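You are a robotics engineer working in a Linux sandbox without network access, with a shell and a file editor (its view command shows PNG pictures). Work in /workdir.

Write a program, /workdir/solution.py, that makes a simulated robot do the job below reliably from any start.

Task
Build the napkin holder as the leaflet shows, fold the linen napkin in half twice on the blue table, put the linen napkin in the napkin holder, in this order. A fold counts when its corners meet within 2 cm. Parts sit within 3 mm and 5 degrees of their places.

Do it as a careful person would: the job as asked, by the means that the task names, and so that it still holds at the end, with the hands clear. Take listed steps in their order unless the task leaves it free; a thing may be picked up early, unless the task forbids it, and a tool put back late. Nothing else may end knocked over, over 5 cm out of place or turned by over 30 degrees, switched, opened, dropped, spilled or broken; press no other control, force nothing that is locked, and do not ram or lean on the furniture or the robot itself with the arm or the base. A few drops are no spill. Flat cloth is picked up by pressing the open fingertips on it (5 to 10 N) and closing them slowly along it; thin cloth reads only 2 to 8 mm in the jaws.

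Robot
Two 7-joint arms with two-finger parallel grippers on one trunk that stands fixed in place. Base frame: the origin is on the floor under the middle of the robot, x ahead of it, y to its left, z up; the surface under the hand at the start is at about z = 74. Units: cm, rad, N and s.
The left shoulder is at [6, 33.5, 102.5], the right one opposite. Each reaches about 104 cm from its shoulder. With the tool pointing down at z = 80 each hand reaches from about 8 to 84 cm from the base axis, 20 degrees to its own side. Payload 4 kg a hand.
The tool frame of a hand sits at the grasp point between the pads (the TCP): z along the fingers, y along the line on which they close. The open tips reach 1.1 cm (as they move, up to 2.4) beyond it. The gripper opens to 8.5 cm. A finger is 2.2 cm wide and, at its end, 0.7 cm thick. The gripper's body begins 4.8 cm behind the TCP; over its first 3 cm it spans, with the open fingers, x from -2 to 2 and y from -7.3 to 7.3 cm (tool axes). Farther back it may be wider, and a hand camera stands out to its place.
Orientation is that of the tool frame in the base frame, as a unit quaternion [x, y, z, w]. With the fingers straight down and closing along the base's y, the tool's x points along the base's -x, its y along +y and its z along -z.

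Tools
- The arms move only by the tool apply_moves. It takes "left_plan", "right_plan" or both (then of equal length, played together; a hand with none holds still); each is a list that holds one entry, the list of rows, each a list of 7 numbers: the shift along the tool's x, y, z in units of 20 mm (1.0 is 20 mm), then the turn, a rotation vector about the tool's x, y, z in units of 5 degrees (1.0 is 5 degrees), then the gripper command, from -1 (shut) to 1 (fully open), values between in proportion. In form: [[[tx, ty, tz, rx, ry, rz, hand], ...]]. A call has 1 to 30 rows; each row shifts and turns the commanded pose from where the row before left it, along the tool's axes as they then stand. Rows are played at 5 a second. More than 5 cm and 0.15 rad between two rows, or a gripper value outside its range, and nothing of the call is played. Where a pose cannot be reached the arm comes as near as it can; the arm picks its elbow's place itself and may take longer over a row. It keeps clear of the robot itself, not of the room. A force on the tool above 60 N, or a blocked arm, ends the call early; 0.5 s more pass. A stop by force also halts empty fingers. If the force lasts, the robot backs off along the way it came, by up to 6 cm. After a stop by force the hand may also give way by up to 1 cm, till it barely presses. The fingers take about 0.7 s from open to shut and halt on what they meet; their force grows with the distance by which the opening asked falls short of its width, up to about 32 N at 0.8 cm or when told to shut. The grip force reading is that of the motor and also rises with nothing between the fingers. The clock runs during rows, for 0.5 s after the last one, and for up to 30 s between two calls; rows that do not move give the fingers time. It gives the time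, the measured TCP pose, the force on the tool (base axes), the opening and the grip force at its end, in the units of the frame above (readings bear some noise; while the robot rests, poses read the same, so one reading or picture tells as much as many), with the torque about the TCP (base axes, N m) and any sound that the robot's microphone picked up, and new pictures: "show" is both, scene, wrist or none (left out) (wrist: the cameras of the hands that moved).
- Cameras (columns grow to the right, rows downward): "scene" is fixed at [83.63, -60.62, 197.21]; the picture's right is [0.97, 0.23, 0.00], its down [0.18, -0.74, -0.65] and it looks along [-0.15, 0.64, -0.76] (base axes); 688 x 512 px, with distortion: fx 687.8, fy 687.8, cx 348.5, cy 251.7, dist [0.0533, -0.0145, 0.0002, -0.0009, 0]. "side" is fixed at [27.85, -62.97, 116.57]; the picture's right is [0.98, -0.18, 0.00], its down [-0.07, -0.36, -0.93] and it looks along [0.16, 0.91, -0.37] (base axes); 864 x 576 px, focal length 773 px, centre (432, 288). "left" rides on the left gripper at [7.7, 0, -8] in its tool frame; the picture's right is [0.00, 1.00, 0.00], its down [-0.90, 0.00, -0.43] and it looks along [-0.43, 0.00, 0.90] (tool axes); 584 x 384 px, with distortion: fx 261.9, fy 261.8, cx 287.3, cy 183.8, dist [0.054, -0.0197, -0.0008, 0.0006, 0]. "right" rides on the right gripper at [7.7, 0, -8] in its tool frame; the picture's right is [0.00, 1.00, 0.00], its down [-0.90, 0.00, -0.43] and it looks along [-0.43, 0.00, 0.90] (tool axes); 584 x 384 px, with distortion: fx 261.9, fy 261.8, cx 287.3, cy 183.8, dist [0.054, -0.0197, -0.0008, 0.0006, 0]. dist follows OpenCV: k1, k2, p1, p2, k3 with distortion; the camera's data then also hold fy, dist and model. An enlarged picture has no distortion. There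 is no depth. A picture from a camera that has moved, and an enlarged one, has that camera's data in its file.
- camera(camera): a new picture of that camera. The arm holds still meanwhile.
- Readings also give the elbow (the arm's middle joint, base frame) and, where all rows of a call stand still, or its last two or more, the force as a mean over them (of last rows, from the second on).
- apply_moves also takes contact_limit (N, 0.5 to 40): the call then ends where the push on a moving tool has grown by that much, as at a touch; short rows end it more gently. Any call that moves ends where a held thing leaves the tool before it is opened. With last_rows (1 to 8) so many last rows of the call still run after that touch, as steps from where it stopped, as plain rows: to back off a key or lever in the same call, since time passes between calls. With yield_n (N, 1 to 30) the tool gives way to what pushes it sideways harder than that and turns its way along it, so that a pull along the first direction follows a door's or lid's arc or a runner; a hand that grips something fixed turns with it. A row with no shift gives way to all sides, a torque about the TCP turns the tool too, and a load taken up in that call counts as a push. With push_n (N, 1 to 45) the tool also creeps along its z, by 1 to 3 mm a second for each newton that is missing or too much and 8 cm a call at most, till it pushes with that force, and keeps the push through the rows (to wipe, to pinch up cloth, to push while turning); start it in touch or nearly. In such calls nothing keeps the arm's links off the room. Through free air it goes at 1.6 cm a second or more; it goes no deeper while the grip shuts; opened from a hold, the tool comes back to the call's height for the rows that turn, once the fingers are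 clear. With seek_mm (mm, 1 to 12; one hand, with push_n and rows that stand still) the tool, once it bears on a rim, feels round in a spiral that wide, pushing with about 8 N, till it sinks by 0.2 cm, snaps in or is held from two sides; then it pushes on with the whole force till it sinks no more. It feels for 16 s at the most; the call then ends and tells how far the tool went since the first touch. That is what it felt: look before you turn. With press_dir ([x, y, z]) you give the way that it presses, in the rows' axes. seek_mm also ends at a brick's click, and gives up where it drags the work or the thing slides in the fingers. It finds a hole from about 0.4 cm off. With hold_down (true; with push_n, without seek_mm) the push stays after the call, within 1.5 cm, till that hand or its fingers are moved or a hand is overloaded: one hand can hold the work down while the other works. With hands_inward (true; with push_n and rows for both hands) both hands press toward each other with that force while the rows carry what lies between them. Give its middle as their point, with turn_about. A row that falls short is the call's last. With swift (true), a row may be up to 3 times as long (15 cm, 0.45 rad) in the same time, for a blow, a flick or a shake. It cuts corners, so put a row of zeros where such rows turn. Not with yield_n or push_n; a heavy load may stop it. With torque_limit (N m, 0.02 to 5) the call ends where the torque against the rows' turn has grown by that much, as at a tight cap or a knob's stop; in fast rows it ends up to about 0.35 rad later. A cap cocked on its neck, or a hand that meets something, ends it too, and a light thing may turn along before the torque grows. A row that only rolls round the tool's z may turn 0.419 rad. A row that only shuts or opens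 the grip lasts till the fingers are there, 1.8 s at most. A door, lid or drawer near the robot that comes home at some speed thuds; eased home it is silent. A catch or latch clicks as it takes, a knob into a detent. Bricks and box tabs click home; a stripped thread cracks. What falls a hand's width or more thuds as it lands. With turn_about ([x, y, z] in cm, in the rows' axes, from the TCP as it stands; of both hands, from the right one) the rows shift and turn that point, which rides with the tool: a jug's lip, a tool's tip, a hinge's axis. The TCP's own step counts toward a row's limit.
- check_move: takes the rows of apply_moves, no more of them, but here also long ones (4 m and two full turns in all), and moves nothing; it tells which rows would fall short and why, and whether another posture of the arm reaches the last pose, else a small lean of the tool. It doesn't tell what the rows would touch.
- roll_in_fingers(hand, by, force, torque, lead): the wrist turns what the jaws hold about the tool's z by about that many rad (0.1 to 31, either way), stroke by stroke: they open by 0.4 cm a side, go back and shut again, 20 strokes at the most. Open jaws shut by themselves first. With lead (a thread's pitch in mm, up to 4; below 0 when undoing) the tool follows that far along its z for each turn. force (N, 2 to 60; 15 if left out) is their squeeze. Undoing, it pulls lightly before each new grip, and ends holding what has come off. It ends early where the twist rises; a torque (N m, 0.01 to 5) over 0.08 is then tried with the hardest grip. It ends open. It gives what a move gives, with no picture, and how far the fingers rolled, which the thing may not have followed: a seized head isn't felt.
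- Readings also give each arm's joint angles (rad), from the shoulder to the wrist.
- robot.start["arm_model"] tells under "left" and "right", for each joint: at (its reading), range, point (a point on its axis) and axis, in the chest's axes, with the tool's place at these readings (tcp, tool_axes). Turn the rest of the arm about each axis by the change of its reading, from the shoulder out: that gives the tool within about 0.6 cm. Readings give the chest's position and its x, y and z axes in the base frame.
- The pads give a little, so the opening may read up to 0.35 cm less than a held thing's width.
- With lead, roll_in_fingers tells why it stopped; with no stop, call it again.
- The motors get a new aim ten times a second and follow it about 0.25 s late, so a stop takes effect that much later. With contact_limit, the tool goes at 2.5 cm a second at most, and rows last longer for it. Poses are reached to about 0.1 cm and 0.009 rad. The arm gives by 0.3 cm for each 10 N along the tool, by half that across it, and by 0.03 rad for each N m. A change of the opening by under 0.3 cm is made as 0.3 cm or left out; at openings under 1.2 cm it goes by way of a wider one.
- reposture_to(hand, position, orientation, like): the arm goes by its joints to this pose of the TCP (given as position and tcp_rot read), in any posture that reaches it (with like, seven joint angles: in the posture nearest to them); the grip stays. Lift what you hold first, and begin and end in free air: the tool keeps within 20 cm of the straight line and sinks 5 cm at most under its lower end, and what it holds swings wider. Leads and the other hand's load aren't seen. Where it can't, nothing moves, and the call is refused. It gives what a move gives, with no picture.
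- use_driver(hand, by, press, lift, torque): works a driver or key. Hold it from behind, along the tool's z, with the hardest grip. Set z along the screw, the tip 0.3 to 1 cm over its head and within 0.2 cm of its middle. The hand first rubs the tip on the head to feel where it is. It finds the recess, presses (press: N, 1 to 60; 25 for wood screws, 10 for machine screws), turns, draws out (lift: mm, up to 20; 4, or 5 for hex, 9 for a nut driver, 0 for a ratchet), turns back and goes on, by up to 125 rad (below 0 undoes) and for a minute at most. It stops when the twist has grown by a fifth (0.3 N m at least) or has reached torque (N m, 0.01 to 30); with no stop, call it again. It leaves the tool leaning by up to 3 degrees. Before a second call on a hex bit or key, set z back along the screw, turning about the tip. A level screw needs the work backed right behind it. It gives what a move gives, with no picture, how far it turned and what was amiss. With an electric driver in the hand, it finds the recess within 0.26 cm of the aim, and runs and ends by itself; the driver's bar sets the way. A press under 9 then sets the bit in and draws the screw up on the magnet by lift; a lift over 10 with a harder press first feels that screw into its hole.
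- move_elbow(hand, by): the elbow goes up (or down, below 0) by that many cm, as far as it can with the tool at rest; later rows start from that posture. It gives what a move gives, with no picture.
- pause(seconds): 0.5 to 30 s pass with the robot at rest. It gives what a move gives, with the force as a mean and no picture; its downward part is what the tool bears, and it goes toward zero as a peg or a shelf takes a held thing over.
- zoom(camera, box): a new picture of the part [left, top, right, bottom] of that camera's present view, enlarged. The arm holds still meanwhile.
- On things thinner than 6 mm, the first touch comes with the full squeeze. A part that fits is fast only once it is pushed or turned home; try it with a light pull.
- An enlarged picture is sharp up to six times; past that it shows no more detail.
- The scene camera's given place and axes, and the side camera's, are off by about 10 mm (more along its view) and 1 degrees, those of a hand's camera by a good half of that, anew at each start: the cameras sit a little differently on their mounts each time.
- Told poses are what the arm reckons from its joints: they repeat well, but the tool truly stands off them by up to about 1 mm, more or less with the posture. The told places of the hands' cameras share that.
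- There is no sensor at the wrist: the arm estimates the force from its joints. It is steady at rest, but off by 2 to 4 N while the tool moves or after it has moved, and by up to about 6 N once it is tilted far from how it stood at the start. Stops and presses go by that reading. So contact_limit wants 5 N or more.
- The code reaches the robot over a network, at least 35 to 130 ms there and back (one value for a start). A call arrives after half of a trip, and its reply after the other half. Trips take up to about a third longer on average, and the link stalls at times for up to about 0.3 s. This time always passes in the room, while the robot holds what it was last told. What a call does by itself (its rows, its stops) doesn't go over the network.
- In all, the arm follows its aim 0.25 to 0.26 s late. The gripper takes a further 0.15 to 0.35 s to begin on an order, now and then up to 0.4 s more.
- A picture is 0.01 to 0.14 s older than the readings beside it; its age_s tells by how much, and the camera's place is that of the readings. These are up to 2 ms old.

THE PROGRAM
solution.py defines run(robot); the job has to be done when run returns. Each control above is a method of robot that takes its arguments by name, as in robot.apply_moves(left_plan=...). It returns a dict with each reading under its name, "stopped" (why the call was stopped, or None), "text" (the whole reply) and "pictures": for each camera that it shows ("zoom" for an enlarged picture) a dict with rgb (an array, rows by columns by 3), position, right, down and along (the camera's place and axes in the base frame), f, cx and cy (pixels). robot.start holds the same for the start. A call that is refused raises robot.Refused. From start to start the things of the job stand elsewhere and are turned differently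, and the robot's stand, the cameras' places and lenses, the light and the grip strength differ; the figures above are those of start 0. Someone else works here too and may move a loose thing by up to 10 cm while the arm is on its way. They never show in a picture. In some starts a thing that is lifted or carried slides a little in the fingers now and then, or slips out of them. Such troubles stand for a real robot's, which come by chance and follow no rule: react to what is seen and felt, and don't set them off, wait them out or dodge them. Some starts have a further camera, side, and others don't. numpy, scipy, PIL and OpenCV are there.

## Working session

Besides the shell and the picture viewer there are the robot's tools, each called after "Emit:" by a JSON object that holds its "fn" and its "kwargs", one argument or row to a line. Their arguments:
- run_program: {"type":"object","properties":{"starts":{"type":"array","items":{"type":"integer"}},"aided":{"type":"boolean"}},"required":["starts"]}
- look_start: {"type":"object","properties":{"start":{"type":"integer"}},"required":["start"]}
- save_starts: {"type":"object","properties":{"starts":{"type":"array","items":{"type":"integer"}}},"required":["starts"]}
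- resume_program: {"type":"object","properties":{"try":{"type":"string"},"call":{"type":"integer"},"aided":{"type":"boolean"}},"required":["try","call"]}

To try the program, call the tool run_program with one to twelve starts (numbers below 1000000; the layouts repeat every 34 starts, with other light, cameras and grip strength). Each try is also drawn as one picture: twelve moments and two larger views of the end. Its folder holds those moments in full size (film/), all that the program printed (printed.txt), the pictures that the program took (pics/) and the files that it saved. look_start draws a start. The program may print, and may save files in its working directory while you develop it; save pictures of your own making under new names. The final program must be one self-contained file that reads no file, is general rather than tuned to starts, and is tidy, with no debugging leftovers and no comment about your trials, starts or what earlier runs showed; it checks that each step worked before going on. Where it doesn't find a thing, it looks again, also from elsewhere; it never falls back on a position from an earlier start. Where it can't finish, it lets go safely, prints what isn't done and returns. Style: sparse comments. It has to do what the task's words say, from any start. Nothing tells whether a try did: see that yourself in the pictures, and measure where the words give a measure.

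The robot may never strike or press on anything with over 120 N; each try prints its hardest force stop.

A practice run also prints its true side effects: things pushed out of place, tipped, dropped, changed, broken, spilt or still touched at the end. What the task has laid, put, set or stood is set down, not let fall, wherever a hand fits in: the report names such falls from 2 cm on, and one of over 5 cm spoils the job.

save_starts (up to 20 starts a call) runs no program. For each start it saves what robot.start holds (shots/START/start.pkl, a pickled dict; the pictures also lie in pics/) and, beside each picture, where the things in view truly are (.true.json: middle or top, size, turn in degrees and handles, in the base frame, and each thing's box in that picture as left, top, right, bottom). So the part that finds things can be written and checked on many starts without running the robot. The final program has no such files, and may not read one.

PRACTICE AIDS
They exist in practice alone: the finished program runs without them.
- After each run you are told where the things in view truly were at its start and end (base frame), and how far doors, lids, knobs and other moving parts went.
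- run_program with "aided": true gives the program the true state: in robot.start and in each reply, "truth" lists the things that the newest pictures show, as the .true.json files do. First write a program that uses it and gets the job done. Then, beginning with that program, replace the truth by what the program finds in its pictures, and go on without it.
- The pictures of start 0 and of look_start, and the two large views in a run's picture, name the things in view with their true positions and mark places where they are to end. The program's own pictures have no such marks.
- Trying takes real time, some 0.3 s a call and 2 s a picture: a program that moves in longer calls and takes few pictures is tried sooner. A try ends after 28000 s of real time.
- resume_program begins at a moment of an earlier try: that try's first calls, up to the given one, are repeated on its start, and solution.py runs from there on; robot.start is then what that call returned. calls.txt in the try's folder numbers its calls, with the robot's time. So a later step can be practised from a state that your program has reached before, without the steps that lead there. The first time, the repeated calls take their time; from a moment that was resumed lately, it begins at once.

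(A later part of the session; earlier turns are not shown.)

```bash
cd /workdir && cat src/vision.py src/parts.py
```

```text
TABLE = 74.0
BASE, SLAT, POST = np.array([27.8, 27.8, 1.8]), np.array([21.2, 1.2, 3.6]), np.array([2.0, 2.0, 4.8])
BASE_TOP, SOCKET, CHAMFER = TABLE + 1.8, 12.2, 0.1


class View:
    """One picture with its camera; fix is the camera's mounting error (shift, turn) in its own axes."""

    def __init__(self, pic, fix=None, opening=None):
        self.rgb = np.asarray(pic["rgb"])
        self.told = np.array(pic["position"], float), Rot.from_matrix(np.array([pic[k] for k in ("right", "down", "along")], float).T).as_matrix()
        self.K = np.array([[pic["f"], 0, pic["cx"] - 0.5], [0, pic.get("fy", pic["f"]), pic["cy"] - 0.5], [0, 0, 1]])
        self.lens = np.array(pic.get("dist", np.zeros(5)), float)
        self.mount(np.zeros(6) if fix is None else fix)
        img = cv2.GaussianBlur(self.rgb.astype(np.float32), (0, 0), 0.7)
        r, g, b = cv2.split(img)
        self.light = r + g + b
        self.shade = np.sqrt(self.light)
        self.tint = r - b
        self.warm = (r - b) / (r + b + 12)
        self.colour = np.sqrt(img)
        # Sun bleaches the blue top to white, so bright pixels must be truly warm to count as a thing.
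        self.thing = np.clip((self.warm - np.interp(self.light, (420, 660), (-0.08, 0.015))) / np.interp(self.light, (420, 700), (0.06, 0.02)), -1, 1).astype(np.float32)
        self.free = np.ones(r.shape, np.float32)
        if opening is not None:
            self.hide_hand(opening)

    def mount(self, fix):
        self.pos = self.told[0] + self.told[1] @ fix[:3]
        self.axes = self.told[1] @ Rot.from_rotvec(fix[3:]).as_matrix()

    def pixels(self, X):
        z = np.maximum(X[..., 2], 1e-3)
        x, y = np.clip(X[..., 0] / z, -1.5, 1.5), np.clip(X[..., 1] / z, -1.5, 1.5)
        k1, k2, p1, p2, k3 = self.lens
        s = x * x + y * y
        radial = 1 + s * (k1 + s * (k2 + s * k3))
        u = x * radial + 2 * p1 * x * y + p2 * (s + 2 * x * x)
        v = y * radial + p1 * (s + 2 * y * y) + 2 * p2 * x * y
        return np.stack([u * self.K[0, 0] + self.K[0, 2], v * self.K[1, 1] + self.K[1, 2]], -1)

    def project(self, P):
        return self.pixels((np.asarray(P, float) - self.pos) @ self.axes)

    def rays(self, uv):
        n = cv2.undistortPoints(np.asarray(uv, float).reshape(-1, 1, 2), self.K, self.lens).reshape(-1, 2)
        return np.c_[n, np.ones(len(n))] @ self.axes.T

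    def ground(self, uv, z):
        d = self.rays(uv)
        return self.pos + d * ((z - self.pos[2]) / np.minimum(d[:, 2], -1e-3))[:, None]

    def hide_hand(self, opening):
        """Masks the fingers and their links, which the hand's own camera always sees."""
        to_camera = np.array([[0, 1, 0], [-0.903, 0, -0.43], [-0.43, 0, 0.903]])
        y, tip = opening / 2, tip_reach(opening)
        for side in (1, -1):
            for box in ([(1.3, y - 0.25, tip + 0.3), (1.3, y + 1.0, tip + 0.3), (1.4, y - 0.3, tip - 4), (1.4, y + 1.5, tip - 4)],
                        [(1.7, y - 0.1, tip - 3.4), (1.7, y + 2.0, tip - 3.2), (2.2, y + 3.6, tip - 4.6), (2.2, 8.0, -7.0), (2.2, 0.3, -7.5)]):
                pts = np.array([(s * a, side * b, c) for a, b, c in box for s in (1, -1)])
                uv = self.project(self.told[0] + (pts - [7.7, 0, -8]) @ to_camera.T @ self.told[1].T)
                cv2.fillConvexPoly(self.free, cv2.convexHull(uv.astype(np.int32)), 0)
        self.free = cv2.erode(self.free, np.ones((13, 13), np.uint8))

    def covers(self, box, uv, margin=3):
        hull = cv2.convexHull(self.project(box.corners()).astype(np.float32))
        return np.array([cv2.pointPolygonTest(hull, (float(u), float(v)), True) > -margin for u, v in uv])

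    def sample(self, image, uv, outside=0.0):
        uv = np.asarray(uv, np.float32)
        grid = uv if uv.ndim == 3 else uv.reshape(-1, 1, 2)
        out = cv2.remap(image, grid[..., 0], grid[..., 1], cv2.INTER_LINEAR, borderValue=outside)
        return out.reshape(uv.shape[:-1] + image.shape[2:])


class Grid:
    """A level map of the table: rows run along x, columns along y."""

    def __init__(self, lo, hi, cell):
        self.lo, self.cell = np.array(lo, float), cell
        self.xy = np.stack(np.meshgrid(np.arange(lo[0], hi[0], cell), np.arange(lo[1], hi[1], cell), indexing="ij"), -1)

    def seen(self, view, image, z):
        """The image laid on the plane z, and where the view covers it."""
        uv = view.project(np.dstack([self.xy, np.full(self.xy.shape[:2], z)]))
        return view.sample(image, uv), view.sample(view.free, uv) > 0.99

    def index(self, xy):
        return (np.asarray(xy, float)[..., :2] - self.lo) / self.cell

    def value(self, image, xy, outside=0.0):
        ij = np.moveaxis(self.index(xy), -1, 0)
        return ndimage.map_coordinates(image.astype(np.float32), ij.reshape(2, -1), order=1, cval=outside).reshape(ij.shape[1:])

    def fill(self, polygon, grow=0.0):
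        mask = np.zeros(self.xy.shape[:2], np.uint8)
        cv2.fillPoly(mask, [np.round(self.index(polygon)[:, ::-1] * 16).astype(np.int32)], 1, shift=4)
        return self.grown(mask > 0, grow) if grow else mask > 0

    def depth(self, mask):
        return cv2.distanceTransform(mask.astype(np.uint8), cv2.DIST_L2, 5) * self.cell

    def grown(self, mask, by):
        return self.depth(~mask) <= by if by > 0 else self.depth(mask) > -by


class Box:
    def __init__(self, size, centre, axes):
        self.size, self.centre, self.axes = size, np.asarray(centre, float), axes

    yaw = property(lambda self: angle_of(self.axes[:, 0]))

    def points(self, local):
        return self.centre + np.asarray(local, float) @ self.axes.T

    def shifted(self, x):
        """The box after a level move (x, y, yaw)."""
        return Box(self.size, self.centre + at(x, 0), turn(UP, x[2]) @ self.axes)

    def corners(self):
        return self.points(np.array(list(np.ndindex(2, 2, 2))) * self.size - self.size / 2)

    def footprint(self):
        return cv2.convexHull(self.corners()[:, :2].astype(np.float32))[:, 0]

    def gap(self, P):
        outside = np.abs((np.asarray(P, float) - self.centre) @ self.axes) - self.size / 2
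        return np.linalg.norm(np.maximum(outside, 0), axis=-1) + np.minimum(outside.max(-1), 0)

    def outline(self, view):
        """Points on the outline as the view sees it, with the edge's direction and the way inward."""
        eye, half, e, out = (view.pos - self.centre) @ self.axes, self.size / 2, np.eye(3), []
        for k, i, j in ((0, 1, 2), (1, 2, 0), (2, 0, 1)):
            for a, b in ((1, 1), (1, -1), (-1, 1), (-1, -1)):
                if (a * eye[i] > half[i]) != (b * eye[j] > half[j]):
                    edge = a * half[i] * e[i] + b * half[j] * e[j]
                    out += [(edge + t * e[k], e[k], -edge) for t in np.linspace(0.25 - half[k], half[k] - 0.25, 5 + int(half[k]))]
        return np.array(out)


HOLES = [(a * SOCKET, b * SOCKET) for a in (1, -1) for b in (1, -1)]
GROOVES = [(0, SOCKET), (0, -SOCKET), (-SOCKET, 0)]


def top_marks(sockets):
    """Points on the rims of the base and of these sockets, in the base's frame, whose +x is the open side."""
    out = []
    for c in [(0, 0)] + sockets:
        size = (2.02, 2.02) if all(c) else (21.23, 1.25) if c[1] else (1.25, 21.23) if c[0] else BASE[:2]
        for n in np.array([(1, 0), (-1, 0), (0, 1), (0, -1)]):
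            across, along = np.abs(n) @ size, np.abs(perp(n)) @ size
            out += [(at(c + n * across / 2 + perp(n) * t, BASE[2] / 2 - CHAMFER), at(perp(n), 0), at(n if any(c) else -n, 0))
                    for t in np.linspace(0.35 - along / 2, along / 2 - 0.35, 5 + int(along / 2))]
    return np.array(out)


class Edges:
    """For marks on a box, the nearest places in a picture where the image rises in the marks' direction."""

    def __init__(self, view, box, marks, image, span, least, hidden_by=()):
        P, along, inward = box.points(marks[:, 0]), marks[:, 1] @ box.axes.T, marks[:, 2] @ box.axes.T
        uv = view.project(P)
        t = view.project(P + 0.05 * along) - uv
        n = np.stack([-t[:, 1], t[:, 0]], 1) / (np.linalg.norm(t, axis=1, keepdims=True) + 1e-9)
        n *= np.sign(np.sum(n * (view.project(P + 0.05 * inward) - uv), 1))[:, None]
        s = np.arange(-span - 1, span + 1.01, 0.5)
        line = uv[:, None] + s[None, :, None] * n[:, None]
        profile = view.sample(image, line)
        rise = profile[:, 4:] - profile[:, :-4]
        if rise.ndim == 3:
            rise = np.linalg.norm(rise, axis=2)
        k = np.clip(np.argmax(rise * (1 - 0.3 * (s[2:-2] / span) ** 2), 1), 1, rise.shape[1] - 2)
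        a, b, c = (rise[np.arange(len(k)), k + d] for d in (-1, 0, 1))
        offset = s[2:-2][k] + 0.25 * np.clip((a - c) / np.minimum(a - 2 * b + c, -1e-6), -2, 2)
        visible = view.sample(view.free, line[:, [0, -1]]).min(1) > 0.99
        for other in hidden_by:
            visible &= ~view.covers(other, uv)
        ok = visible & (b > least)
        self.view, self.count = view, int(visible.sum())
        self.local, self.uv, self.n = marks[ok, 0], (uv + offset[:, None] * n)[ok], n[ok]

    def errors(self, box):
        return np.sum((self.view.project(box.points(self.local)) - self.uv) * self.n, 1)


def fit(model, prior, find, spans):
    """Fits model(x), a box, to the edges that find(box, span) gives; returns it and the share of edges that agree."""
    x = np.zeros(len(prior))
    for span in spans:
        edges = find(model(x), span)

        def errors(x):
            box = model(x)
            return np.concatenate([e.errors(box) for e in edges] + [x / prior])
        x = optimize.least_squares(errors, x, loss="cauchy", f_scale=max(span / 4, 0.6), x_scale=prior, max_nfev=12).x
    agree = np.sum(np.abs(errors(x)[:-len(x)]) < 1.5)
    return model(x), agree / max(sum(e.count for e in edges), 12)


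def outline_edges(views, box, span, hidden_by=()):
    return [Edges(v, box, box.outline(v), v.tint, span, 5, hidden_by) for v in views]


def base_edges(views, base, span, sockets, hidden_by=()):
    if span > 5:
        return outline_edges(views, base, span, hidden_by)
    return [Edges(v, base, top_marks(sockets), v.shade, span, 1.2, hidden_by) for v in views]


def match(grid, image, length, width, margin, angles):
    """For each cell, how well a rectangle there covers the image and leaves its margin free, and at which angle."""
    n = math.ceil((math.hypot(length, width) / 2 + margin + 0.5) / grid.cell)
    xy = np.stack(np.mgrid[-n:n + 1, -n:n + 1], -1) * grid.cell
    scores = []
    for a in angles:
        out = np.maximum(np.abs(xy @ heading(a)) - length / 2, np.abs(xy @ perp(heading(a))) - width / 2)
        inside, ring = np.clip(-out / grid.cell, 0, 1), (out > 0.4) & (out < 0.4 + margin)
        scores.append(cv2.filter2D(image, -1, inside / inside.sum() - 0.6 * ring / ring.sum(), borderType=cv2.BORDER_CONSTANT))
    return np.max(scores, 0), np.asarray(angles)[np.argmax(scores, 0)]


def spot_base(views):
    """The base as a wooden square with blue around it, or None."""
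    grid = Grid((15, -30), (95, 70), 0.4)
    layers = [grid.seen(v, np.clip((v.warm - 0.1) / 0.15, -1, 1), BASE_TOP) for v in views]
    wood = sum(m * ok for m, ok in layers) / np.maximum(sum(ok for _, ok in layers), 1).astype(np.float32)
    score, angle = match(grid, wood, BASE[0], BASE[1], 1.5, np.radians(np.arange(0, 90, 3)))
    k = np.unravel_index(np.argmax(score), score.shape)
    return Box(BASE, at(grid.xy[k], TABLE + BASE[2] / 2), turn(UP, angle[k])) if score[k] > 0.8 else None


def face_open_side(views, base):
    """Turns the base's frame so that +x is the side without a groove."""
    def contrast(box):
        t = np.linspace(-9, 9, 19)
        groove, board = (box.points(np.c_[np.full(19, x), t, np.full(19, 0.8)]) for x in (SOCKET, SOCKET - 2))
        seen = [v.sample(v.free, v.project(groove)) > 0.99 for v in views]
        steps = np.concatenate([(v.sample(v.shade, v.project(board)) - v.sample(v.shade, v.project(groove)))[ok] for v, ok in zip(views, seen)])
        return np.median(np.abs(steps)) if len(steps) else np.inf
    return min((base.shifted((0, 0, k * math.pi / 2)) for k in range(4)), key=contrast)


def calibrate(groups, base):
    """Fits the base together with the mounting error of each group's camera."""
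    prior = np.array([3, 3, 0.3] + [0.7, 0.7, 0.7, 0.02, 0.02, 0.02] * len(groups))
    views = sum(groups, [])

    def model(x, start):
        for k, group in enumerate(groups):
            for v in group:
                v.mount(fixes[k] + x[3 + 6 * k:9 + 6 * k])
        model.x = x
        return start.shifted(x)
    fixes = np.zeros((len(groups), 6))
    base, _ = fit(lambda x: model(x, base), prior, lambda b, span: outline_edges(views, b, span), (18, 10, 6))
    fixes = fixes + model.x[3:].reshape(-1, 6)
    base = face_open_side(views, base)
    base, share = fit(lambda x: model(x, base), prior, lambda b, span: base_edges(views, b, span, HOLES + GROOVES), (4, 2, 2))
    return base, fixes + model.x[3:].reshape(-1, 6), share


def occupied(grid, views, heights):
    """From -1 to 1: whether something other than the blue top fills these heights over each cell in every view."""
    layers = [grid.seen(v, v.thing, TABLE + z) for v in views for z in heights]
    lowest = np.sort([np.where(ok, m, 1) for m, ok in layers], 0)[:len(heights)].mean(0)
    return np.where(sum(ok for _, ok in layers) > len(heights), lowest, -1).astype(np.float32)


def settle(views, box, spans=(6, 3, 2), hidden_by=()):
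    return fit(box.shifted, np.array([1.5, 1.5, 0.5]), lambda b, span: outline_edges(views, b, span, hidden_by), spans)


def spot_parts(grid, views, allowed, size, axes):
    """Boxes of this size and attitude that rest on the table, the best seen first."""
    extent, found = np.abs(axes) @ size, []
    filled = occupied(grid, views, np.linspace(0.3, extent[2] - 0.4, 3))
    score, angle = match(grid, filled, extent[0], extent[1], 0.8, np.arange(0, math.pi, 0.1 if extent[0] < 10 else 0.04))
    score[~allowed] = 0
    for _ in range(14):
        k = np.unravel_index(np.argmax(score), score.shape)
        if score[k] < 0.8:
            break
        box = Box(size, at(grid.xy[k], TABLE + extent[2] / 2), turn(UP, angle[k]) @ axes)
        box, share = settle(views, box)
        if share > 0.55 and share + score[k] > 1.8:
            found.append((share + score[k], box))
        score[grid.fill(box.footprint(), 1.2 + extent[1] / 2)] = 0
    return [box for _, box in sorted(found, key=lambda f: -f[0])]


class Room:
    """The table top, and the leaflet that leans back at its far side."""

    def __init__(self, views):
        self.grid = grid = Grid((14, -22), (96, 112), 0.3)
        blue = np.any([(m < -0.5) & ok for m, ok in (grid.seen(v, v.thing, TABLE) for v in views)], 0)
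        blue = largest(grid.grown(grid.grown(blue, -0.7), 0.7))
        self.near = float(np.percentile(grid.xy[np.argmax(blue, 0), 0, 0][blue.any(0)], 20))
        self.right = float(np.percentile(grid.xy[0, np.argmax(blue, 1), 1][blue.any(1)], 20))
        behind = grid.xy[..., 0] > self.near + 33
        blobs, n = ndimage.label(grid.grown(grid.grown(occupied(grid, views, (0.3,)) > 0, -1.5), 1.5) & behind)
        blobs = [blobs == k + 1 for k in range(n)]
        board = max(blobs, key=lambda m: np.sum(m & (grid.xy[..., 0] > self.near + 46) & (np.abs(grid.xy[..., 1] - 42) < 28)))
        cols = np.flatnonzero(board.any(0))
        front = grid.xy[np.argmax(board, 0)[cols], cols]
        line = cv2.fitLine(front.astype(np.float32), cv2.DIST_L1, 0, 0.01, 0.01).ravel()
        self.foot, self.back = line[2:], perp(line[:2]) * np.sign(perp(line[:2])[0])
        along = (front[np.abs((front - self.foot) @ self.back) < 1.5] - self.foot) @ perp(self.back)
        self.ends = min(along.min(), along.max() - 42), max(along.max(), along.min() + 42)
        level = np.dstack([grid.xy, np.full(blue.shape, TABLE)])
        self.top = np.all((grid.xy > (self.near, self.right)) & (grid.xy < (self.near + 64, 100)), -1) & (self.leaflet_gap(level) > 0.3)

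    def leaflet_gap(self, P):
        d = np.asarray(P, float) - at(self.foot, TABLE)
        along = d[..., :2] @ perp(self.back)
        return np.max([d @ at(-0.81 * self.back, 0.59), self.ends[0] - along, along - self.ends[1], d[..., 2] - 27], 0)


def largest(mask):
    blobs, n = ndimage.label(mask)
    return blobs == 1 + np.argmax(np.bincount(blobs.ravel())[1:]) if n else mask
```

```bash
cd /workdir && cat src/build.py src/cloth.py src/dbg.py explib.py
```

```text
def hand_points(p, R, width):
    """Points on the fingers, the gripper's body, the camera and the wrist."""
    y, tip = width / 2, tip_reach(width)
    half = [(x, y + dy, tip - dz) for x in (-1.1, 0, 1.1) for dy, dz in ((0, 0), (0.7, 0), (0.9, 1.5), (1.2, 3.2))]
    half += [(x, b, z) for x in (-2, 2) for b, z in ((y + 3.6, tip - 5), (7.3, -5.5), (7.3, -7.8))]
    half += [(10.5, 3, -7), (10.5, 3, -12), (5, 3, -6.5)] + [(x, b, z) for x, b in ((6, 0), (4, 4), (0, 6), (-4, 4), (-6, 0)) for z in (-14, -22)]
    return p + np.array(half + [(x, -b, z) for x, b, z in half]) @ R.T


class Builder:
    """Puts the slats and posts into the base with the left hand."""

    def __init__(self, rig):
        self.rig, self.arm = rig, rig.left
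        self.base = self.room = self.held = self.origin = None
        self.loose, self.filled = [], []

    def free_sockets(self, size):
        return [s for s in (GROOVES if size is SLAT else HOLES) if s not in self.filled]

    def seat(self, socket):
        size, sunk = (POST, 1.2) if all(socket) else (SLAT, 0.9)
        centre = self.base.points(at(socket, (BASE[2] + size[2]) / 2 - sunk))
        return Box(size, centre, self.base.axes @ turn(UP, 0 if socket[1] else math.pi / 2))

    def seated(self):
        return [self.seat(s) for s in self.filled]

    def view_from(self, arm, p, yaw, tilt=(0, 0)):
        rise = [(at(arm.p, 92), None)] if arm.p[2] < 90 else []
        arm.width = 8.5 if arm.p[2] >= 90 else arm.width
        arm.via(rise + [(p, down(yaw, tilt))])
        return arm.look()

    def circle(self, arm, centre, yaws):
        """Views of the base from different sides, heights and leans."""
        plan = zip(yaws, (96, 101, 95, 99), (6, -6, 7, -7), (0.0, -0.25, 0.1, -0.15))
        return [self.view_from(arm, at(centre + perp(heading(yaw)) * side - heading(yaw) * lean * 20, z), yaw, heading(yaw) * lean) for yaw, z, side, lean in plan]

    def survey(self):
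        stations = [((50, 26, 102), -4.7), ((56, 45, 104), -3.1), ((48, 72, 102), -1.5), ((42, 58, 102), -0.1), ((44, 38, 102), -0.7)]
        if dist(self.arm.p, stations[0][0]) > dist(self.arm.p, stations[-2][0]):
            stations.reverse()
        return [self.view_from(self.arm, p, yaw) for p, yaw in stations]

    def get_bearings(self):
        left, right = self.rig.left, self.rig.right
        first = [right.look()]
        for p, yaw in (((40, 10, 108), -0.1), ((50, -2, 108), -4.4), (None, None)):
            self.base = spot_base(first)
            if self.base or p is None:
                break
            first.append(self.view_from(right, p, yaw))
        if not self.base:
            raise Trouble("the holder's base was not found")
        centre = self.base.centre[:2]
        theirs = first + self.circle(right, centre, (-0.2, -1.4, -2.5, -3.4))
        right.go((26, -34, 108), down(-2.5))
        survey = self.survey()
        ours = self.circle(left, centre, (-4.7, -3.6, -2.4, -1.4))
        self.base, fixes, share = calibrate([ours + survey, theirs], spot_base(ours[-2:] + theirs[-2:]) or self.base)
        dbg('cal', self, share, fixes)
        if share < 0.6:
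            raise Trouble("the cameras could not be checked against the base")
        left.fix, right.fix = fixes
        self.room = Room(survey + ours + theirs)
        self.find_parts(survey)

    def find_parts(self, views):
        grid = self.room.grid
        allowed = self.room.top & ~grid.fill(self.base.footprint(), 0.3)
        self.loose = []
        for size in (SLAT, POST):
            if self.free_sockets(size):
                for box in spot_parts(grid, views, allowed, size, np.eye(3))[:len(self.free_sockets(size))]:
                    self.loose.append(box)
                    allowed &= ~grid.fill(box.footprint(), 0.8)
        dbg('parts', self)

    def find_base(self, views):
        rough = spot_base(views)
        if rough:
            rough = rough.shifted((0, 0, wrap(rough.yaw - self.base.yaw, math.pi / 2) - (rough.yaw - self.base.yaw)))
            self.base = rough
            return self.refit_base(views, (10, 5, 3, 2))
        return False

    def refit_base(self, views, spans=(5, 3, 2)):
        hidden = self.seated() + ([self.held_box()] if self.held else [])
        sockets = self.free_sockets(SLAT) + self.free_sockets(POST)
        base, share = fit(self.base.shifted, np.array([1, 1, 0.05]), lambda b, span: base_edges(views, b, span, sockets, hidden), spans)
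        dbg('base', self, base, share)
        if share > 0.6:
            self.base = base
        return share > 0.6

    def held_box(self, held=None):
        held, p, R = held or self.held, self.arm.p, self.arm.R
        return Box(held.size, p + R @ held.centre, R @ held.axes)

    @staticmethod
    def tool_for(held, box):
        R = box.axes @ held.axes.T
        return box.centre - R @ held.centre, R

    def cost(self, held, box, width, others):
        """How awkward it is to hold the box there with this grasp; infinite where it cannot be done."""
        p, R = self.tool_for(held, box)
        stretch, room = self.arm.stretch(p + 4 * UP, R), self.arm.wrist_room(p, R)
        points = hand_points(p, R, width)
        gap = min([self.room.leaflet_gap(points).min() - 1] + [o.gap(points).min() for o in others])
        if stretch > 0.5 or room < 0.4 or gap < -0.35:
            return math.inf
        return max(0, stretch + 2) * 0.4 + 4 * max(0, 0.5 - gap) + 2 * max(0, 0.8 - room)

    def goals(self, held):
        """The seats that this grasp can fill, with their cost."""
        out, turns = [], 2 if held.size is SLAT else 4
        for socket in self.free_sockets(held.size):
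            for k in range(turns):
                goal = self.seat(socket).shifted((0, 0, 2 * math.pi * k / turns))
                out.append((self.cost(held, Box(goal.size, goal.centre + UP * 0.8, goal.axes), goal.size[1] + 0.8, self.seated()), socket, goal))
        return [g for g in out if g[0] < math.inf]

    def plan(self, parts):
        """The part and the grasp that are easiest to take and to put in."""
        options = []
        for part in parts:
            slat = part.size is SLAT
            others = [o for o in self.loose if o is not part] + self.seated() + [self.base]
            for shift in (2.0, 3.5, 5.0, 6.5) if slat else (0.0,):
                for lean in (0, 0.15, -0.15, 0.3, -0.3, 0.45, -0.45):
                    R = down(math.pi, (lean, 0))
                    p = np.array([shift, 0, part.size[2] / 2 - 1.55]) - R[:, 2] * tip_reach(part.size[1])
                    held = Box(part.size, -R.T @ p, R.T)
                    goals = self.goals(held)
                    for k in range(0, 4, 2 if slat else 1):
                        box = part.shifted((0, 0, k * math.pi / 2))
                        take = self.cost(held, box, part.size[1] + 1.6, others) + 3 * abs(lean) + 0.1 * shift
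                        roll = self.arm.unwound(*self.tool_for(held, box))
                        for put, socket, goal in goals:
                            swing = abs(self.arm.unwound(*self.tool_for(held, goal)) - roll)
                            options.append((take + put + 0.1 * swing, part, box, held))
        best = min(options, key=lambda o: o[0], default=(math.inf,))
        return best[1:] if best[0] < math.inf else None

    def travel(self, p, R):
        """Goes over everything on the table, and turns only well away from the leaflet."""
        arm, z = self.arm, max(p[2], 86)
        limit = self.room.foot[0] - (14 if self.held and self.held.size is SLAT else 4)
        start, end = (np.array([min(q[0], limit), q[1], z]) for q in (arm.p, p))
        return arm.via([(at(arm.p, max(arm.p[2], z)), None), (start, None), (end, R), (at(p, z), R), (p, R)], level=True)

    def arrive(self, p, R):
        for _ in range(3):
            self.arm.go(p, R, step=2.5)
            if dist(self.arm.p, p) < 0.07 and np.linalg.norm(rotvec(self.arm.R.T @ R)) < 0.008:
                break

    def take(self, part, box, held):
        arm, width = self.arm, part.size[1]
        others = [o for o in self.loose if o is not part]
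        p, R = self.tool_for(held, box)
        arm.width = width + 3
        self.travel(p + UP * 6.5, R)
        for _ in range(2):
            found, share = settle([arm.look()], box, (12, 6, 3, 2), others)
            dbg('part', self, found, share)
            if share < 0.6:
                return False
            shift, box = dist(found.centre, box.centre), found
            p, R = self.tool_for(held, box)
            if shift < 0.6:
                break
            arm.go(p + UP * 6.5, R)
        arm.go(p + UP * 2.2, R, width=width + 1.6)
        if arm.go(p, R, step=0.6, contact_limit=8):
            arm.go(p + UP * 8)
            return False
        arm.grip(0)
        self.loose.remove(part)
        if abs(arm.opening - width) > 0.3:
            arm.grip(width + 1.6)
            arm.go(p + UP * 8)
            return False
        R = arm.R
        self.held = Box(part.size, R.T @ (box.centre - arm.p), R.T @ box.axes)
        self.origin = box
        arm.go(arm.p + UP * 7.5, step=2.5)
        dbg('lifted', self)
        return True

    def holding(self):
        if self.held and abs(self.arm.opening - self.held.size[1]) > 0.35:
            self.held = None
        return self.held is not None

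    def put_in(self):
        arm = self.arm
        for _ in range(3):
            goals = self.goals(self.held) if self.holding() else []
            if not goals:
                return False
            roll = arm.unwound(arm.p, arm.R)
            _, socket, goal = min(goals, key=lambda g: g[0] + 0.1 * abs(arm.unwound(*self.tool_for(self.held, g[2])) - roll))
            p, R = self.tool_for(self.held, goal)
            aside = at(unit(self.base.centre[:2] - goal.centre[:2]) * 4 + unit(R[:2, 0]) * 3, 0) if goal.size is SLAT else 0
            self.travel(p + UP * 7 + aside, R)
            if not self.holding():
                return False
            yaw = goal.yaw - self.base.yaw
            if self.refit_base([arm.look()]):
                goal = self.seat(socket)
                return self.insert(socket, goal.shifted((0, 0, self.base.yaw + yaw - goal.yaw)))
            arm.go(at(self.base.centre * 0.6 + arm.p * 0.4, 102))
            self.find_base([arm.look()])
        return False

    def insert(self, socket, goal):
        arm = self.arm
        p, R = self.tool_for(self.held, goal)
        sunk = BASE_TOP - goal.centre[2] + goal.size[2] / 2
        arm.go(p + UP * 7, R)
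        self.arrive(p + UP * 3.2, R)
        dbg('hover', self, goal)
        if not self.holding():
            return False
        arm.via([(p + UP * (sunk + 0.3), R)] + [(p + UP * z, R) for z in np.arange(sunk + 0.1, -0.2, -0.21)], step=0.45, contact_limit=12)
        dbg('seek', self, goal)
        if arm.p[2] - p[2] > sunk - 0.35 and self.holding():
            arm.push(10, seek_mm=3.5)
            dbg('seek', self, goal)
        if arm.p[2] - p[2] > sunk - 0.3 or not self.holding():
            arm.go(p + UP * 7, step=2)
            return False
        return self.press_home(socket, self.held_box(), goal)

    def press_home(self, socket, part, goal):
        """Lets go, and presses with the shut fingertips, whose height then tells whether the part is home."""
        arm, R = self.arm, self.arm.R
        arm.go(arm.p + UP * 0.1, width=goal.size[1] + 0.9)
        self.held = None
        lowest = R[:, 2] * tip_reach(0) + R[:, 0] * np.clip(-R[2, 0] * 8, -0.9, 0.9)
        p = at(part.centre, goal.centre[2] + goal.size[2] / 2) - lowest
        arm.via([(arm.p + UP * 3.2, None), (p + UP * 2.2, R)])
        arm.go(p + UP * 1.4, R, width=0)
        arm.go(p - UP * 0.9, R, step=0.3, contact_limit=7)
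        arm.push(20)
        proud = arm.p[2] - p[2]
        dbg('press', self, goal, proud)
        arm.go(arm.p + UP * 5)
        if abs(proud) < 0.3:
            self.filled.append(socket)
        return abs(proud) < 0.3

    def set_down(self, box):
        arm = self.arm
        p, R = self.tool_for(self.held, box)
        self.travel(p + UP * 7.5, R)
        arm.go(p + UP * 3, R)
        arm.go(p - UP * 0.6, R, step=0.4, contact_limit=9)
        arm.grip(box.size[1] + 1.6, rows=3)
        self.held = None
        arm.go(arm.p + UP * 7)
        self.loose.append(box)

    def build(self):
        self.get_bearings()
        for _ in range(20):
            size = SLAT if self.free_sockets(SLAT) else POST
            if not self.free_sockets(size):
                return
            plan = self.plan([b for b in self.loose if b.size is size])
            if not (plan and self.take(*plan) and self.put_in()):
                dbg('failed', self)
                self.misses = getattr(self, 'misses', 0) + 1
                if self.holding():
                    self.set_down(self.origin)
                else:
                    self.find_parts(self.survey())
                if self.misses > 2: break
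        raise Trouble("the holder is not complete")


SIDE = 36.0


def lean_for(arm, tip, least=0.0):
    """The smallest outward lean with which the fingertips reach this point."""
    way = unit(np.asarray(tip)[:2] - arm.shoulder[:2])
    for a in np.arange(least, 1.5, 0.02):
        if dist(tip - 33.4 * at(way * math.sin(a), -math.cos(a)), arm.shoulder) <= 70:
            break
    return way * a


def tip_pose(arm, tip, yaw, least=0.0):
    tip = np.asarray(tip, float)
    R = down(yaw, lean_for(arm, tip, least))
    return tip - R[:, 2] * tip_reach(0), R


def tip_of(arm):
    return arm.p + arm.R[:, 2] * tip_reach(arm.opening)

import pickle
T0 = time.time()
NAP = False
LOG = open('log.txt', 'w')
VIEWS = []
np.set_printoptions(precision=2, suppress=True, linewidth=200)
def log(*a):
    print(*a, file=LOG, flush=True)
def truth(rig, name):
    return [t for t in rig.last.get('truth', []) if t['name'] == name and 'centre' in t]
def nap(rig):
    t = truth(rig, 'linen napkin')
    return t[0] if t else None
def st(rig, tag, arms='L'):
    o = f"[{rig.last['t']:.0f}s c{rig.calls} v{len(VIEWS)-1}] {tag}"
    for a in (rig.left, rig.right):
        if a.name[0].upper() in arms:
            o += f" {a.name[0].upper()} p={a.p} F={a.force} w={a.opening} gf={a.read('grip_force')}"
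    n = nap(rig)
    if n and NAP: o += f" nap={n['own_corners']} open={n['lies_open']} top={n['top_z']}"
    log(o)
Rig.calls = 0
_call = Rig.call
def call(self, name, **kw):
    r = _call(self, name, **kw); self.calls += 1
    if r.get('stopped') and 'force on the tool changed' not in r['stopped']: log('   STOP', r['stopped'][:200])
    if 'seek_mm' in kw: log('   SEEK', r['text'][:260].replace('\n', ' '))
    return r
Rig.call = call
_look = Arm.look
def look(self):
    v = _look(self); pic = dict(self.rig.last['pictures'][self.name]); pic['rgb'] = None
    VIEWS.append(dict(arm=self.name, pic=pic, opening=self.opening, p=self.p, R=self.R, fix=self.fix, truth=self.rig.last.get('truth'), call=self.rig.calls))
    cv2.imwrite(f'v{len(VIEWS)-1:03d}.png', v.rgb[..., ::-1])
    pickle.dump(VIEWS, open('views.pkl', 'wb'))
    return v
Arm.look = look
def err(rig, box):
    name, per = {21.2: ('side slat', 180), 2.0: ('corner post', 90), 27.8: ('napkin holder', 90)}[box.size[0]]
    T = truth(rig, name)
    if not T: return f'at {box.centre}'
    t = min(T, key=lambda t: dist(t['centre'], box.centre))
    return f"err {box.centre - t['centre']} {wrap(math.degrees(box.yaw) - t['yaw'], per):.0f} tilt {t['tilt']}/{math.degrees(math.acos(min(1,abs(box.axes[2,2])))):.1f}"
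def dbg(tag, self, *a):
    rig = self.rig
    if tag == 'cal': st(rig, f'cal {a[0]:.2f} {a[1][:, :3].ravel()} {err(rig, self.base)}', '')
    elif tag == 'parts': st(rig, 'parts ' + ' '.join(f'{b.size[0]}{b.centre}' for b in self.loose), '')
    elif tag in ('base', 'part'): st(rig, f'{tag} {a[1]:.2f} {err(rig, a[0])}', '')
    elif tag == 'grasp':
        h = self.held_box(); VIEWS[-1]['held'] = (self.held.size, self.held.centre, self.held.axes)
        st(rig, f'{tag} {a[1]:.2f} {err(rig, a[0])} moved {a[0].centre - h.centre} {np.degrees(rotvec(h.axes.T @ a[0].axes))}', '')
    elif tag == 'hover': st(rig, f'hover {self.held_box().centre - a[0].centre} lean {np.linalg.norm(split(self.arm.R)[1]):.2f}')
    elif tag == 'seek': st(rig, f'seek {self.held_box().centre - a[0].centre}')
    elif tag == 'press': st(rig, f'press {a[1]:.2f}')
    elif tag == 'lifted': st(rig, tag)
    else: st(rig, tag + ' ' + ' '.join(map(str, a)), '')
NAP = True
def pinch(arm, xy, yaw, width=3.2, force=7, rows=3, least=0, high=86, tilt=None):
    if tilt is None: tilt=lean_for(arm,at(xy,76),least)
    R = down(yaw, tilt); z = R[:,2]
    low = 1.1*abs(R[2,0])+(width/2+0.5)*abs(R[2,1])
    p = at(xy, 74+low) - z*tip_reach(width)
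    arm.width=width
    arm.via([(at(arm.p,max(arm.p[2],high)),None),(at(p,high),R),(p+UP*2,R)])
    arm.go(p+UP*0.9,R); f0=arm.force
    arm.go(p-UP*0.4,R,step=0.4,contact_limit=6); f1=arm.force; z1=arm.p[2]-p[2]
    F=max(1.5,force+f0[2])
    arm.push(F,rows=3); f2=arm.force; z2=arm.p[2]-p[2]
    arm.rig.play({arm:[(arm.p,arm.R,w) for w in list(np.linspace(width,0,rows+1)[1:])+[0,0]]},push_n=F,press_dir=list(map(float,-R[2])))
    log(f'  pinch {arm.name} {np.array(xy)} lean {np.linalg.norm(tilt):.2f} F {f0[2]} {f1[2]} {f2[2]} {arm.force[2]} z {z1:.2f} {z2:.2f} {arm.p[2]-p[2]:.2f} w={arm.opening} gf={arm.read("grip_force")} t={arm.rig.last["t"]}')
def aim(target, yaw, slant, d):
    R=down(yaw,heading(yaw)*(slant-0.25))
    cam=at(target,74)-d*at(heading(yaw)*math.sin(slant),-math.cos(slant))
    return cam-R@[7.7,0,-8],R
def views_of(arm, c, d=38, n=3):
    b=arm.bearing(c); out=[]
    yaws=[b-2.3,b-4.1,b-0.5][:n]; yaws.sort()
    if abs(arm.unwound(arm.p,arm.R)-yaws[-1])<abs(arm.unwound(arm.p,arm.R)-yaws[0]): yaws.reverse()
    for yaw in yaws:
        for slant in np.arange(0.45,-0.3,-0.05):
            p,R=aim(c,yaw,slant,d)
            if arm.stretch(p,R)<1 and p[0]<66: break
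        if arm.p[2]<88: arm.go(at(arm.p,90))
        arm.width=8.5; arm.go(p,R); out.append(arm.look())
    return out
def corners(rig): return np.array(nap(rig)['own_corners'])
def nice(L,p,yaws): return min(yaws,key=lambda y:abs(wrap(y-L.bearing(p)+math.pi)))
def snap(rig,tag,arms=''):
    r=rig.call('camera',camera='scene'); st(rig,tag,arms)
def check(rig, goals, tag):
    plans={f'{a.name}_plan':[a.rows([(*leg.pose(t),a.width) for leg in a.legs(g) for t in (1/3,2/3,1)])] for a,g in goals.items()}
    log(tag, rig.robot.check_move(**plans)['text'][:400])
def relc(rig,arm,k):
    return arm.R.T@(corners(rig)[k]-tip_of(arm))
def release(rig,arms,width=3.5,away=None):
    rig.play({a:[(a.p,a.R,w) for w in (width/2,width,width)] for a in arms})
    rig.move({a:[(a.p+UP*3,None),(a.p+UP*14-a.R[:,2]*4,None)] for a in arms},step=2.5)
```

```bash
cd /workdir && for r in 017 021 023 024; do echo "=== $r"; awk '/^def release/{f=1} f' runs/${r}_start0/solution.py | tail -n +4; done; echo; cat lib.py mont.py; ls runs | tail -30
```

```text
=== 017
=== 021
def run(robot):
    rig = Rig(robot); L = rig.left; Rt = rig.right
    near=34.5; y0=31; H=math.pi/2
    L.width=Rt.width=0
    release(rig,[L]); snap(rig,'rel')
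    K=corners(rig); C,D=K[1,:2],K[0,:2]; u=unit(D-C); n=-perp(u)
    dD=unit(n-u)
    yl=nice(L,D,[angle_of(dD)+k*H for k in (1,-1)])
    pinch(L,D+dD*1.7,yl,3.6); yr=split(Rt.R)[0]
    Ln=dist(tip_of(L),tip_of(Rt))+0.3
    def both(c,a,z,yl,yr,least=0.3): return tip_pose(L,at(np.array(c)+heading(a)*Ln,z),yl), tip_pose(Rt,at(c,z),yr,least)
    def run_(ws,step):
        rig.move({L:[w[0] for w in ws],Rt:[w[1] for w in ws]},step=step)
    c=tip_of(Rt)[:2]; a=angle_of(u)
    run_([both(c,a,86,yl,yr),both((near+16,y0),(a+H)/2,104,-H,-H-0.3),both((near+4,y0),H,114,-H,-H-0.2,0.5),both((near-4,y0),H,110,-H,-H-0.2),both((near-4,y0),H,92,-H,-H-0.2)],3); snap(rig,'low')
    run_([both((near+6,y0),H,82,-H,-H-0.3),both((near+28,y0),H,77,-H,-2.0),both((near+36,y0),H,75.5,-H,-2.0)],2); snap(rig,'laid')
    rig.play({a:[(a.p,a.R,w) for w in (2,4,5,5)] for a in (L,Rt)})
    rig.move({a:[(a.p-a.R[:,2]*6,None),(a.p-a.R[:,2]*8+[-10,0,14],None)] for a in (L,Rt)},step=2.5); snap(rig,'flat'); L.look(); Rt.look()
    K=corners(rig); A,B=K[2,:2],K[3,:2]; u=unit(B-A); n=-perp(u)
    dA,dB=unit(n+u),unit(n-u)
    yr=angle_of(dA)-H-math.pi; yl=angle_of(dB)-H
    yr=nice(Rt,A,[angle_of(dA)+k*H for k in (1,-1)]); yl=nice(L,B,[angle_of(dB)+k*H for k in (1,-1)]); log(yl,yr)
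    pinch(Rt,A+dA*1.7,yr,3.6); pinch(L,B+dB*1.7,yl,3.6); snap(rig,'pinched'); log(relc(rig,L,3),relc(rig,Rt,2),rig.calls)
=== 023
def run(robot):
    rig = Rig(robot); L = rig.left; Rt = rig.right
    near=34.5; H=math.pi/2; y0=27
    def K(tag=None):
        rig.call('camera',camera='scene')
        if tag: st(rig,tag,'')
        return corners(rig)
    for arm,i,j in ((Rt,2,3),(L,3,2)):
        k=K(); A,B=k[i,:2],k[j,:2]; u=unit(B-A); n=perp(u)*np.sign(perp(u)[0])
        pinch(arm,A+u*0.8+n*1.8,angle_of(n)-H,3.8,8,high=84)
    k=K('pinched'); log(relc(rig,L,3),relc(rig,Rt,2))
    Ln=dist(tip_of(L),tip_of(Rt))+0.2; log(Ln)
    def both(x,z,a=H,y=y0,least=0.15): return tip_pose(L,at(np.array([x,y])+heading(a)*Ln,z),a-2*H), tip_pose(Rt,[x,y,z],a-2*H,least)
    def run_(ws,step): rig.move({L:[w[0] for w in ws],Rt:[w[1] for w in ws]},step=step)
    c=tip_of(Rt); a=angle_of(tip_of(L)-c)
    run_([both(c[0],84,a,c[1]),both(near+10,104,least=0.3),both(near+4,113,least=0.5),both(near-4,112,least=0.4)],3); K('hang'); L.look(); Rt.look()
    run_([both(near-4,94,least=0.3),both(near+6,86),both(near+22,86),both(near+30,86)],2); K('drawn'); log('calls',rig.calls)
    run_([both(near+22,90),both(near+12,88)],1.5); k=K('back'); L.look(); Rt.look()
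    A,B=sorted([k[0],k[1]],key=lambda q:q[1]); u=unit(B-A)[:2]; n=-perp(u)
    def put(dn,z): return tip_pose(L,at(B[:2]-u*0.9+n*dn,z),angle_of(n)-H), tip_pose(Rt,at(A[:2]+u*0.9+n*dn,z),angle_of(n)-H)
    run_([put(5,82),put(2.4,77),put(2.0,75.2)],1); K('put'); L.look(); Rt.look(); log(tip_of(L),tip_of(Rt),'calls',rig.calls)
    rig.play({a:[(a.p,a.R,w) for w in (1,2,3,4,5,5)] for a in (L,Rt)}); K('opened'); L.look(); Rt.look()
    rig.move({a:[(a.p+UP*4,None),(a.p+UP*14,None)] for a in (L,Rt)},step=2.5); K('up'); L.look(); Rt.look()
    Rt.go((36,0,105),down(-2.2))
    L.go(*aim((near+12,45),-H,0.0,42),width=8.5); L.look(); log('calls',rig.calls)
=== 024
def run(robot):
    rig = Rig(robot); L = rig.left; Rt = rig.right
    near=34.5; H=math.pi/2; y0=27; L.width=Rt.width=0
    def K(tag=None):
        rig.call('camera',camera='scene')
        if tag: st(rig,tag,'')
        return corners(rig)
    def run_(ws,step): rig.move({L:[w[0] for w in ws],Rt:[w[1] for w in ws]},step=step)
    k=K()
    A,B=sorted([k[0],k[1]],key=lambda q:q[1]); u=unit(B-A)[:2]; n=-perp(u)
    def pose(arm,tip,lean):
        R=down(angle_of(n)-H,n*lean+(u*0.3 if arm is Rt else 0)); return tip-R[:,2]*2.45,R
    def put(dn,h,lean): return pose(L,at(B[:2]-u*0.35+n*dn,74+h),lean), pose(Rt,at(A[:2]+u*0.35+n*dn,74+h),lean)
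    run_([put(19,12,0.3),put(14,9,0.4)],1.5); K('back'); L.look(); Rt.look()
    run_([put(9,5,0.5),put(5.5,2.4,0.55),put(2.8,1.4,0.55)],1); K('put'); L.look(); Rt.look(); log(tip_of(L),tip_of(Rt),'calls',rig.calls)
    rig.play({a:[(a.p-at(n,0)*d,a.R,w) for d,w in ((0,0.5),(0,1.0),(0.2,1.4),(0.5,1.8),(0.8,2),(1.0,2))] for a in (L,Rt)}); K('opened'); L.look(); Rt.look()
    rig.move({a:[(a.p-at(n,0)*3+UP*0.5,None),(a.p-at(n,0)*4+UP*10,None)] for a in (L,Rt)},step=1); K('up'); L.look(); Rt.look()

exec(open('src/base.py').read()+open('src/vision.py').read()+open('src/parts.py').read())
import pickle,glob,sys,os
from mont import mont
np.set_printoptions(precision=2,suppress=True,linewidth=200)
def load(d):
    V=pickle.load(open(d+'/views.pkl','rb'))
    for k,v in enumerate(V): v['file']=f'{d}/v{k:03d}.png'
    return V
def view(v,fix=None):
    pic=dict(v['pic']); pic['rgb']=cv2.imread(v['file'])[...,::-1].copy()
    return View(pic,v['fix'] if fix is None else fix,v['opening'])
def draw(im,vw,box,col=(0,255,0)):
    for u in vw.project(box.points(box.outline(vw)[:,0])): cv2.circle(im,tuple(np.round(np.clip(u,-1e3,2e3)*16).astype(int)),20,col,-1,shift=4)
import sys,cv2,numpy as np
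def mont(files,cols,out,w=None,labels=None):
    ims=[]
    for i,f in enumerate(files):
        im=cv2.imread(f) if isinstance(f,str) else f.copy()
        if im is None: im=np.zeros((100,100,3),np.uint8)
        if w: im=cv2.resize(im,(w,int(im.shape[0]*w/im.shape[1])),interpolation=cv2.INTER_AREA if w<im.shape[1] else cv2.INTER_CUBIC)
        l=labels[i] if labels else (f[-28:] if isinstance(f,str) else str(i))
        cv2.putText(im,l,(4,14),cv2.FONT_HERSHEY_SIMPLEX,0.45,(0,0,0),3);cv2.putText(im,l,(4,14),cv2.FONT_HERSHEY_SIMPLEX,0.45,(255,255,255),1)
        ims.append(im)
    H=max(i.shape[0] for i in ims);W=max(i.shape[1] for i in ims)
    rows=(len(ims)+cols-1)//cols
    M=np.zeros((rows*H,cols*W,3),np.uint8)
    for k,im in enumerate(ims):
        M[k//cols*H:k//cols*H+im.shape[0],k%cols*W:k%cols*W+im.shape[1]]=im
    cv2.imwrite(out,M)
if __name__=='__main__':
    mont(sys.argv[4:],int(sys.argv[2]),sys.argv[1],int(sys.argv[3]) or None)
014_start28
014_start3
015_start0
015_start13
015_start20
015_start25
015_start28
015_start31
015_start33
015_start40
015_start45
015_start9
016_start0
016_start16
016_start20
016_start25
016_start3
016_start33
016_start8
016_start9
017_start0
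018_start0
019_start0
020_start0
021_start0
022_start0
023_start0
024_start0
025_start0
026_start0
```

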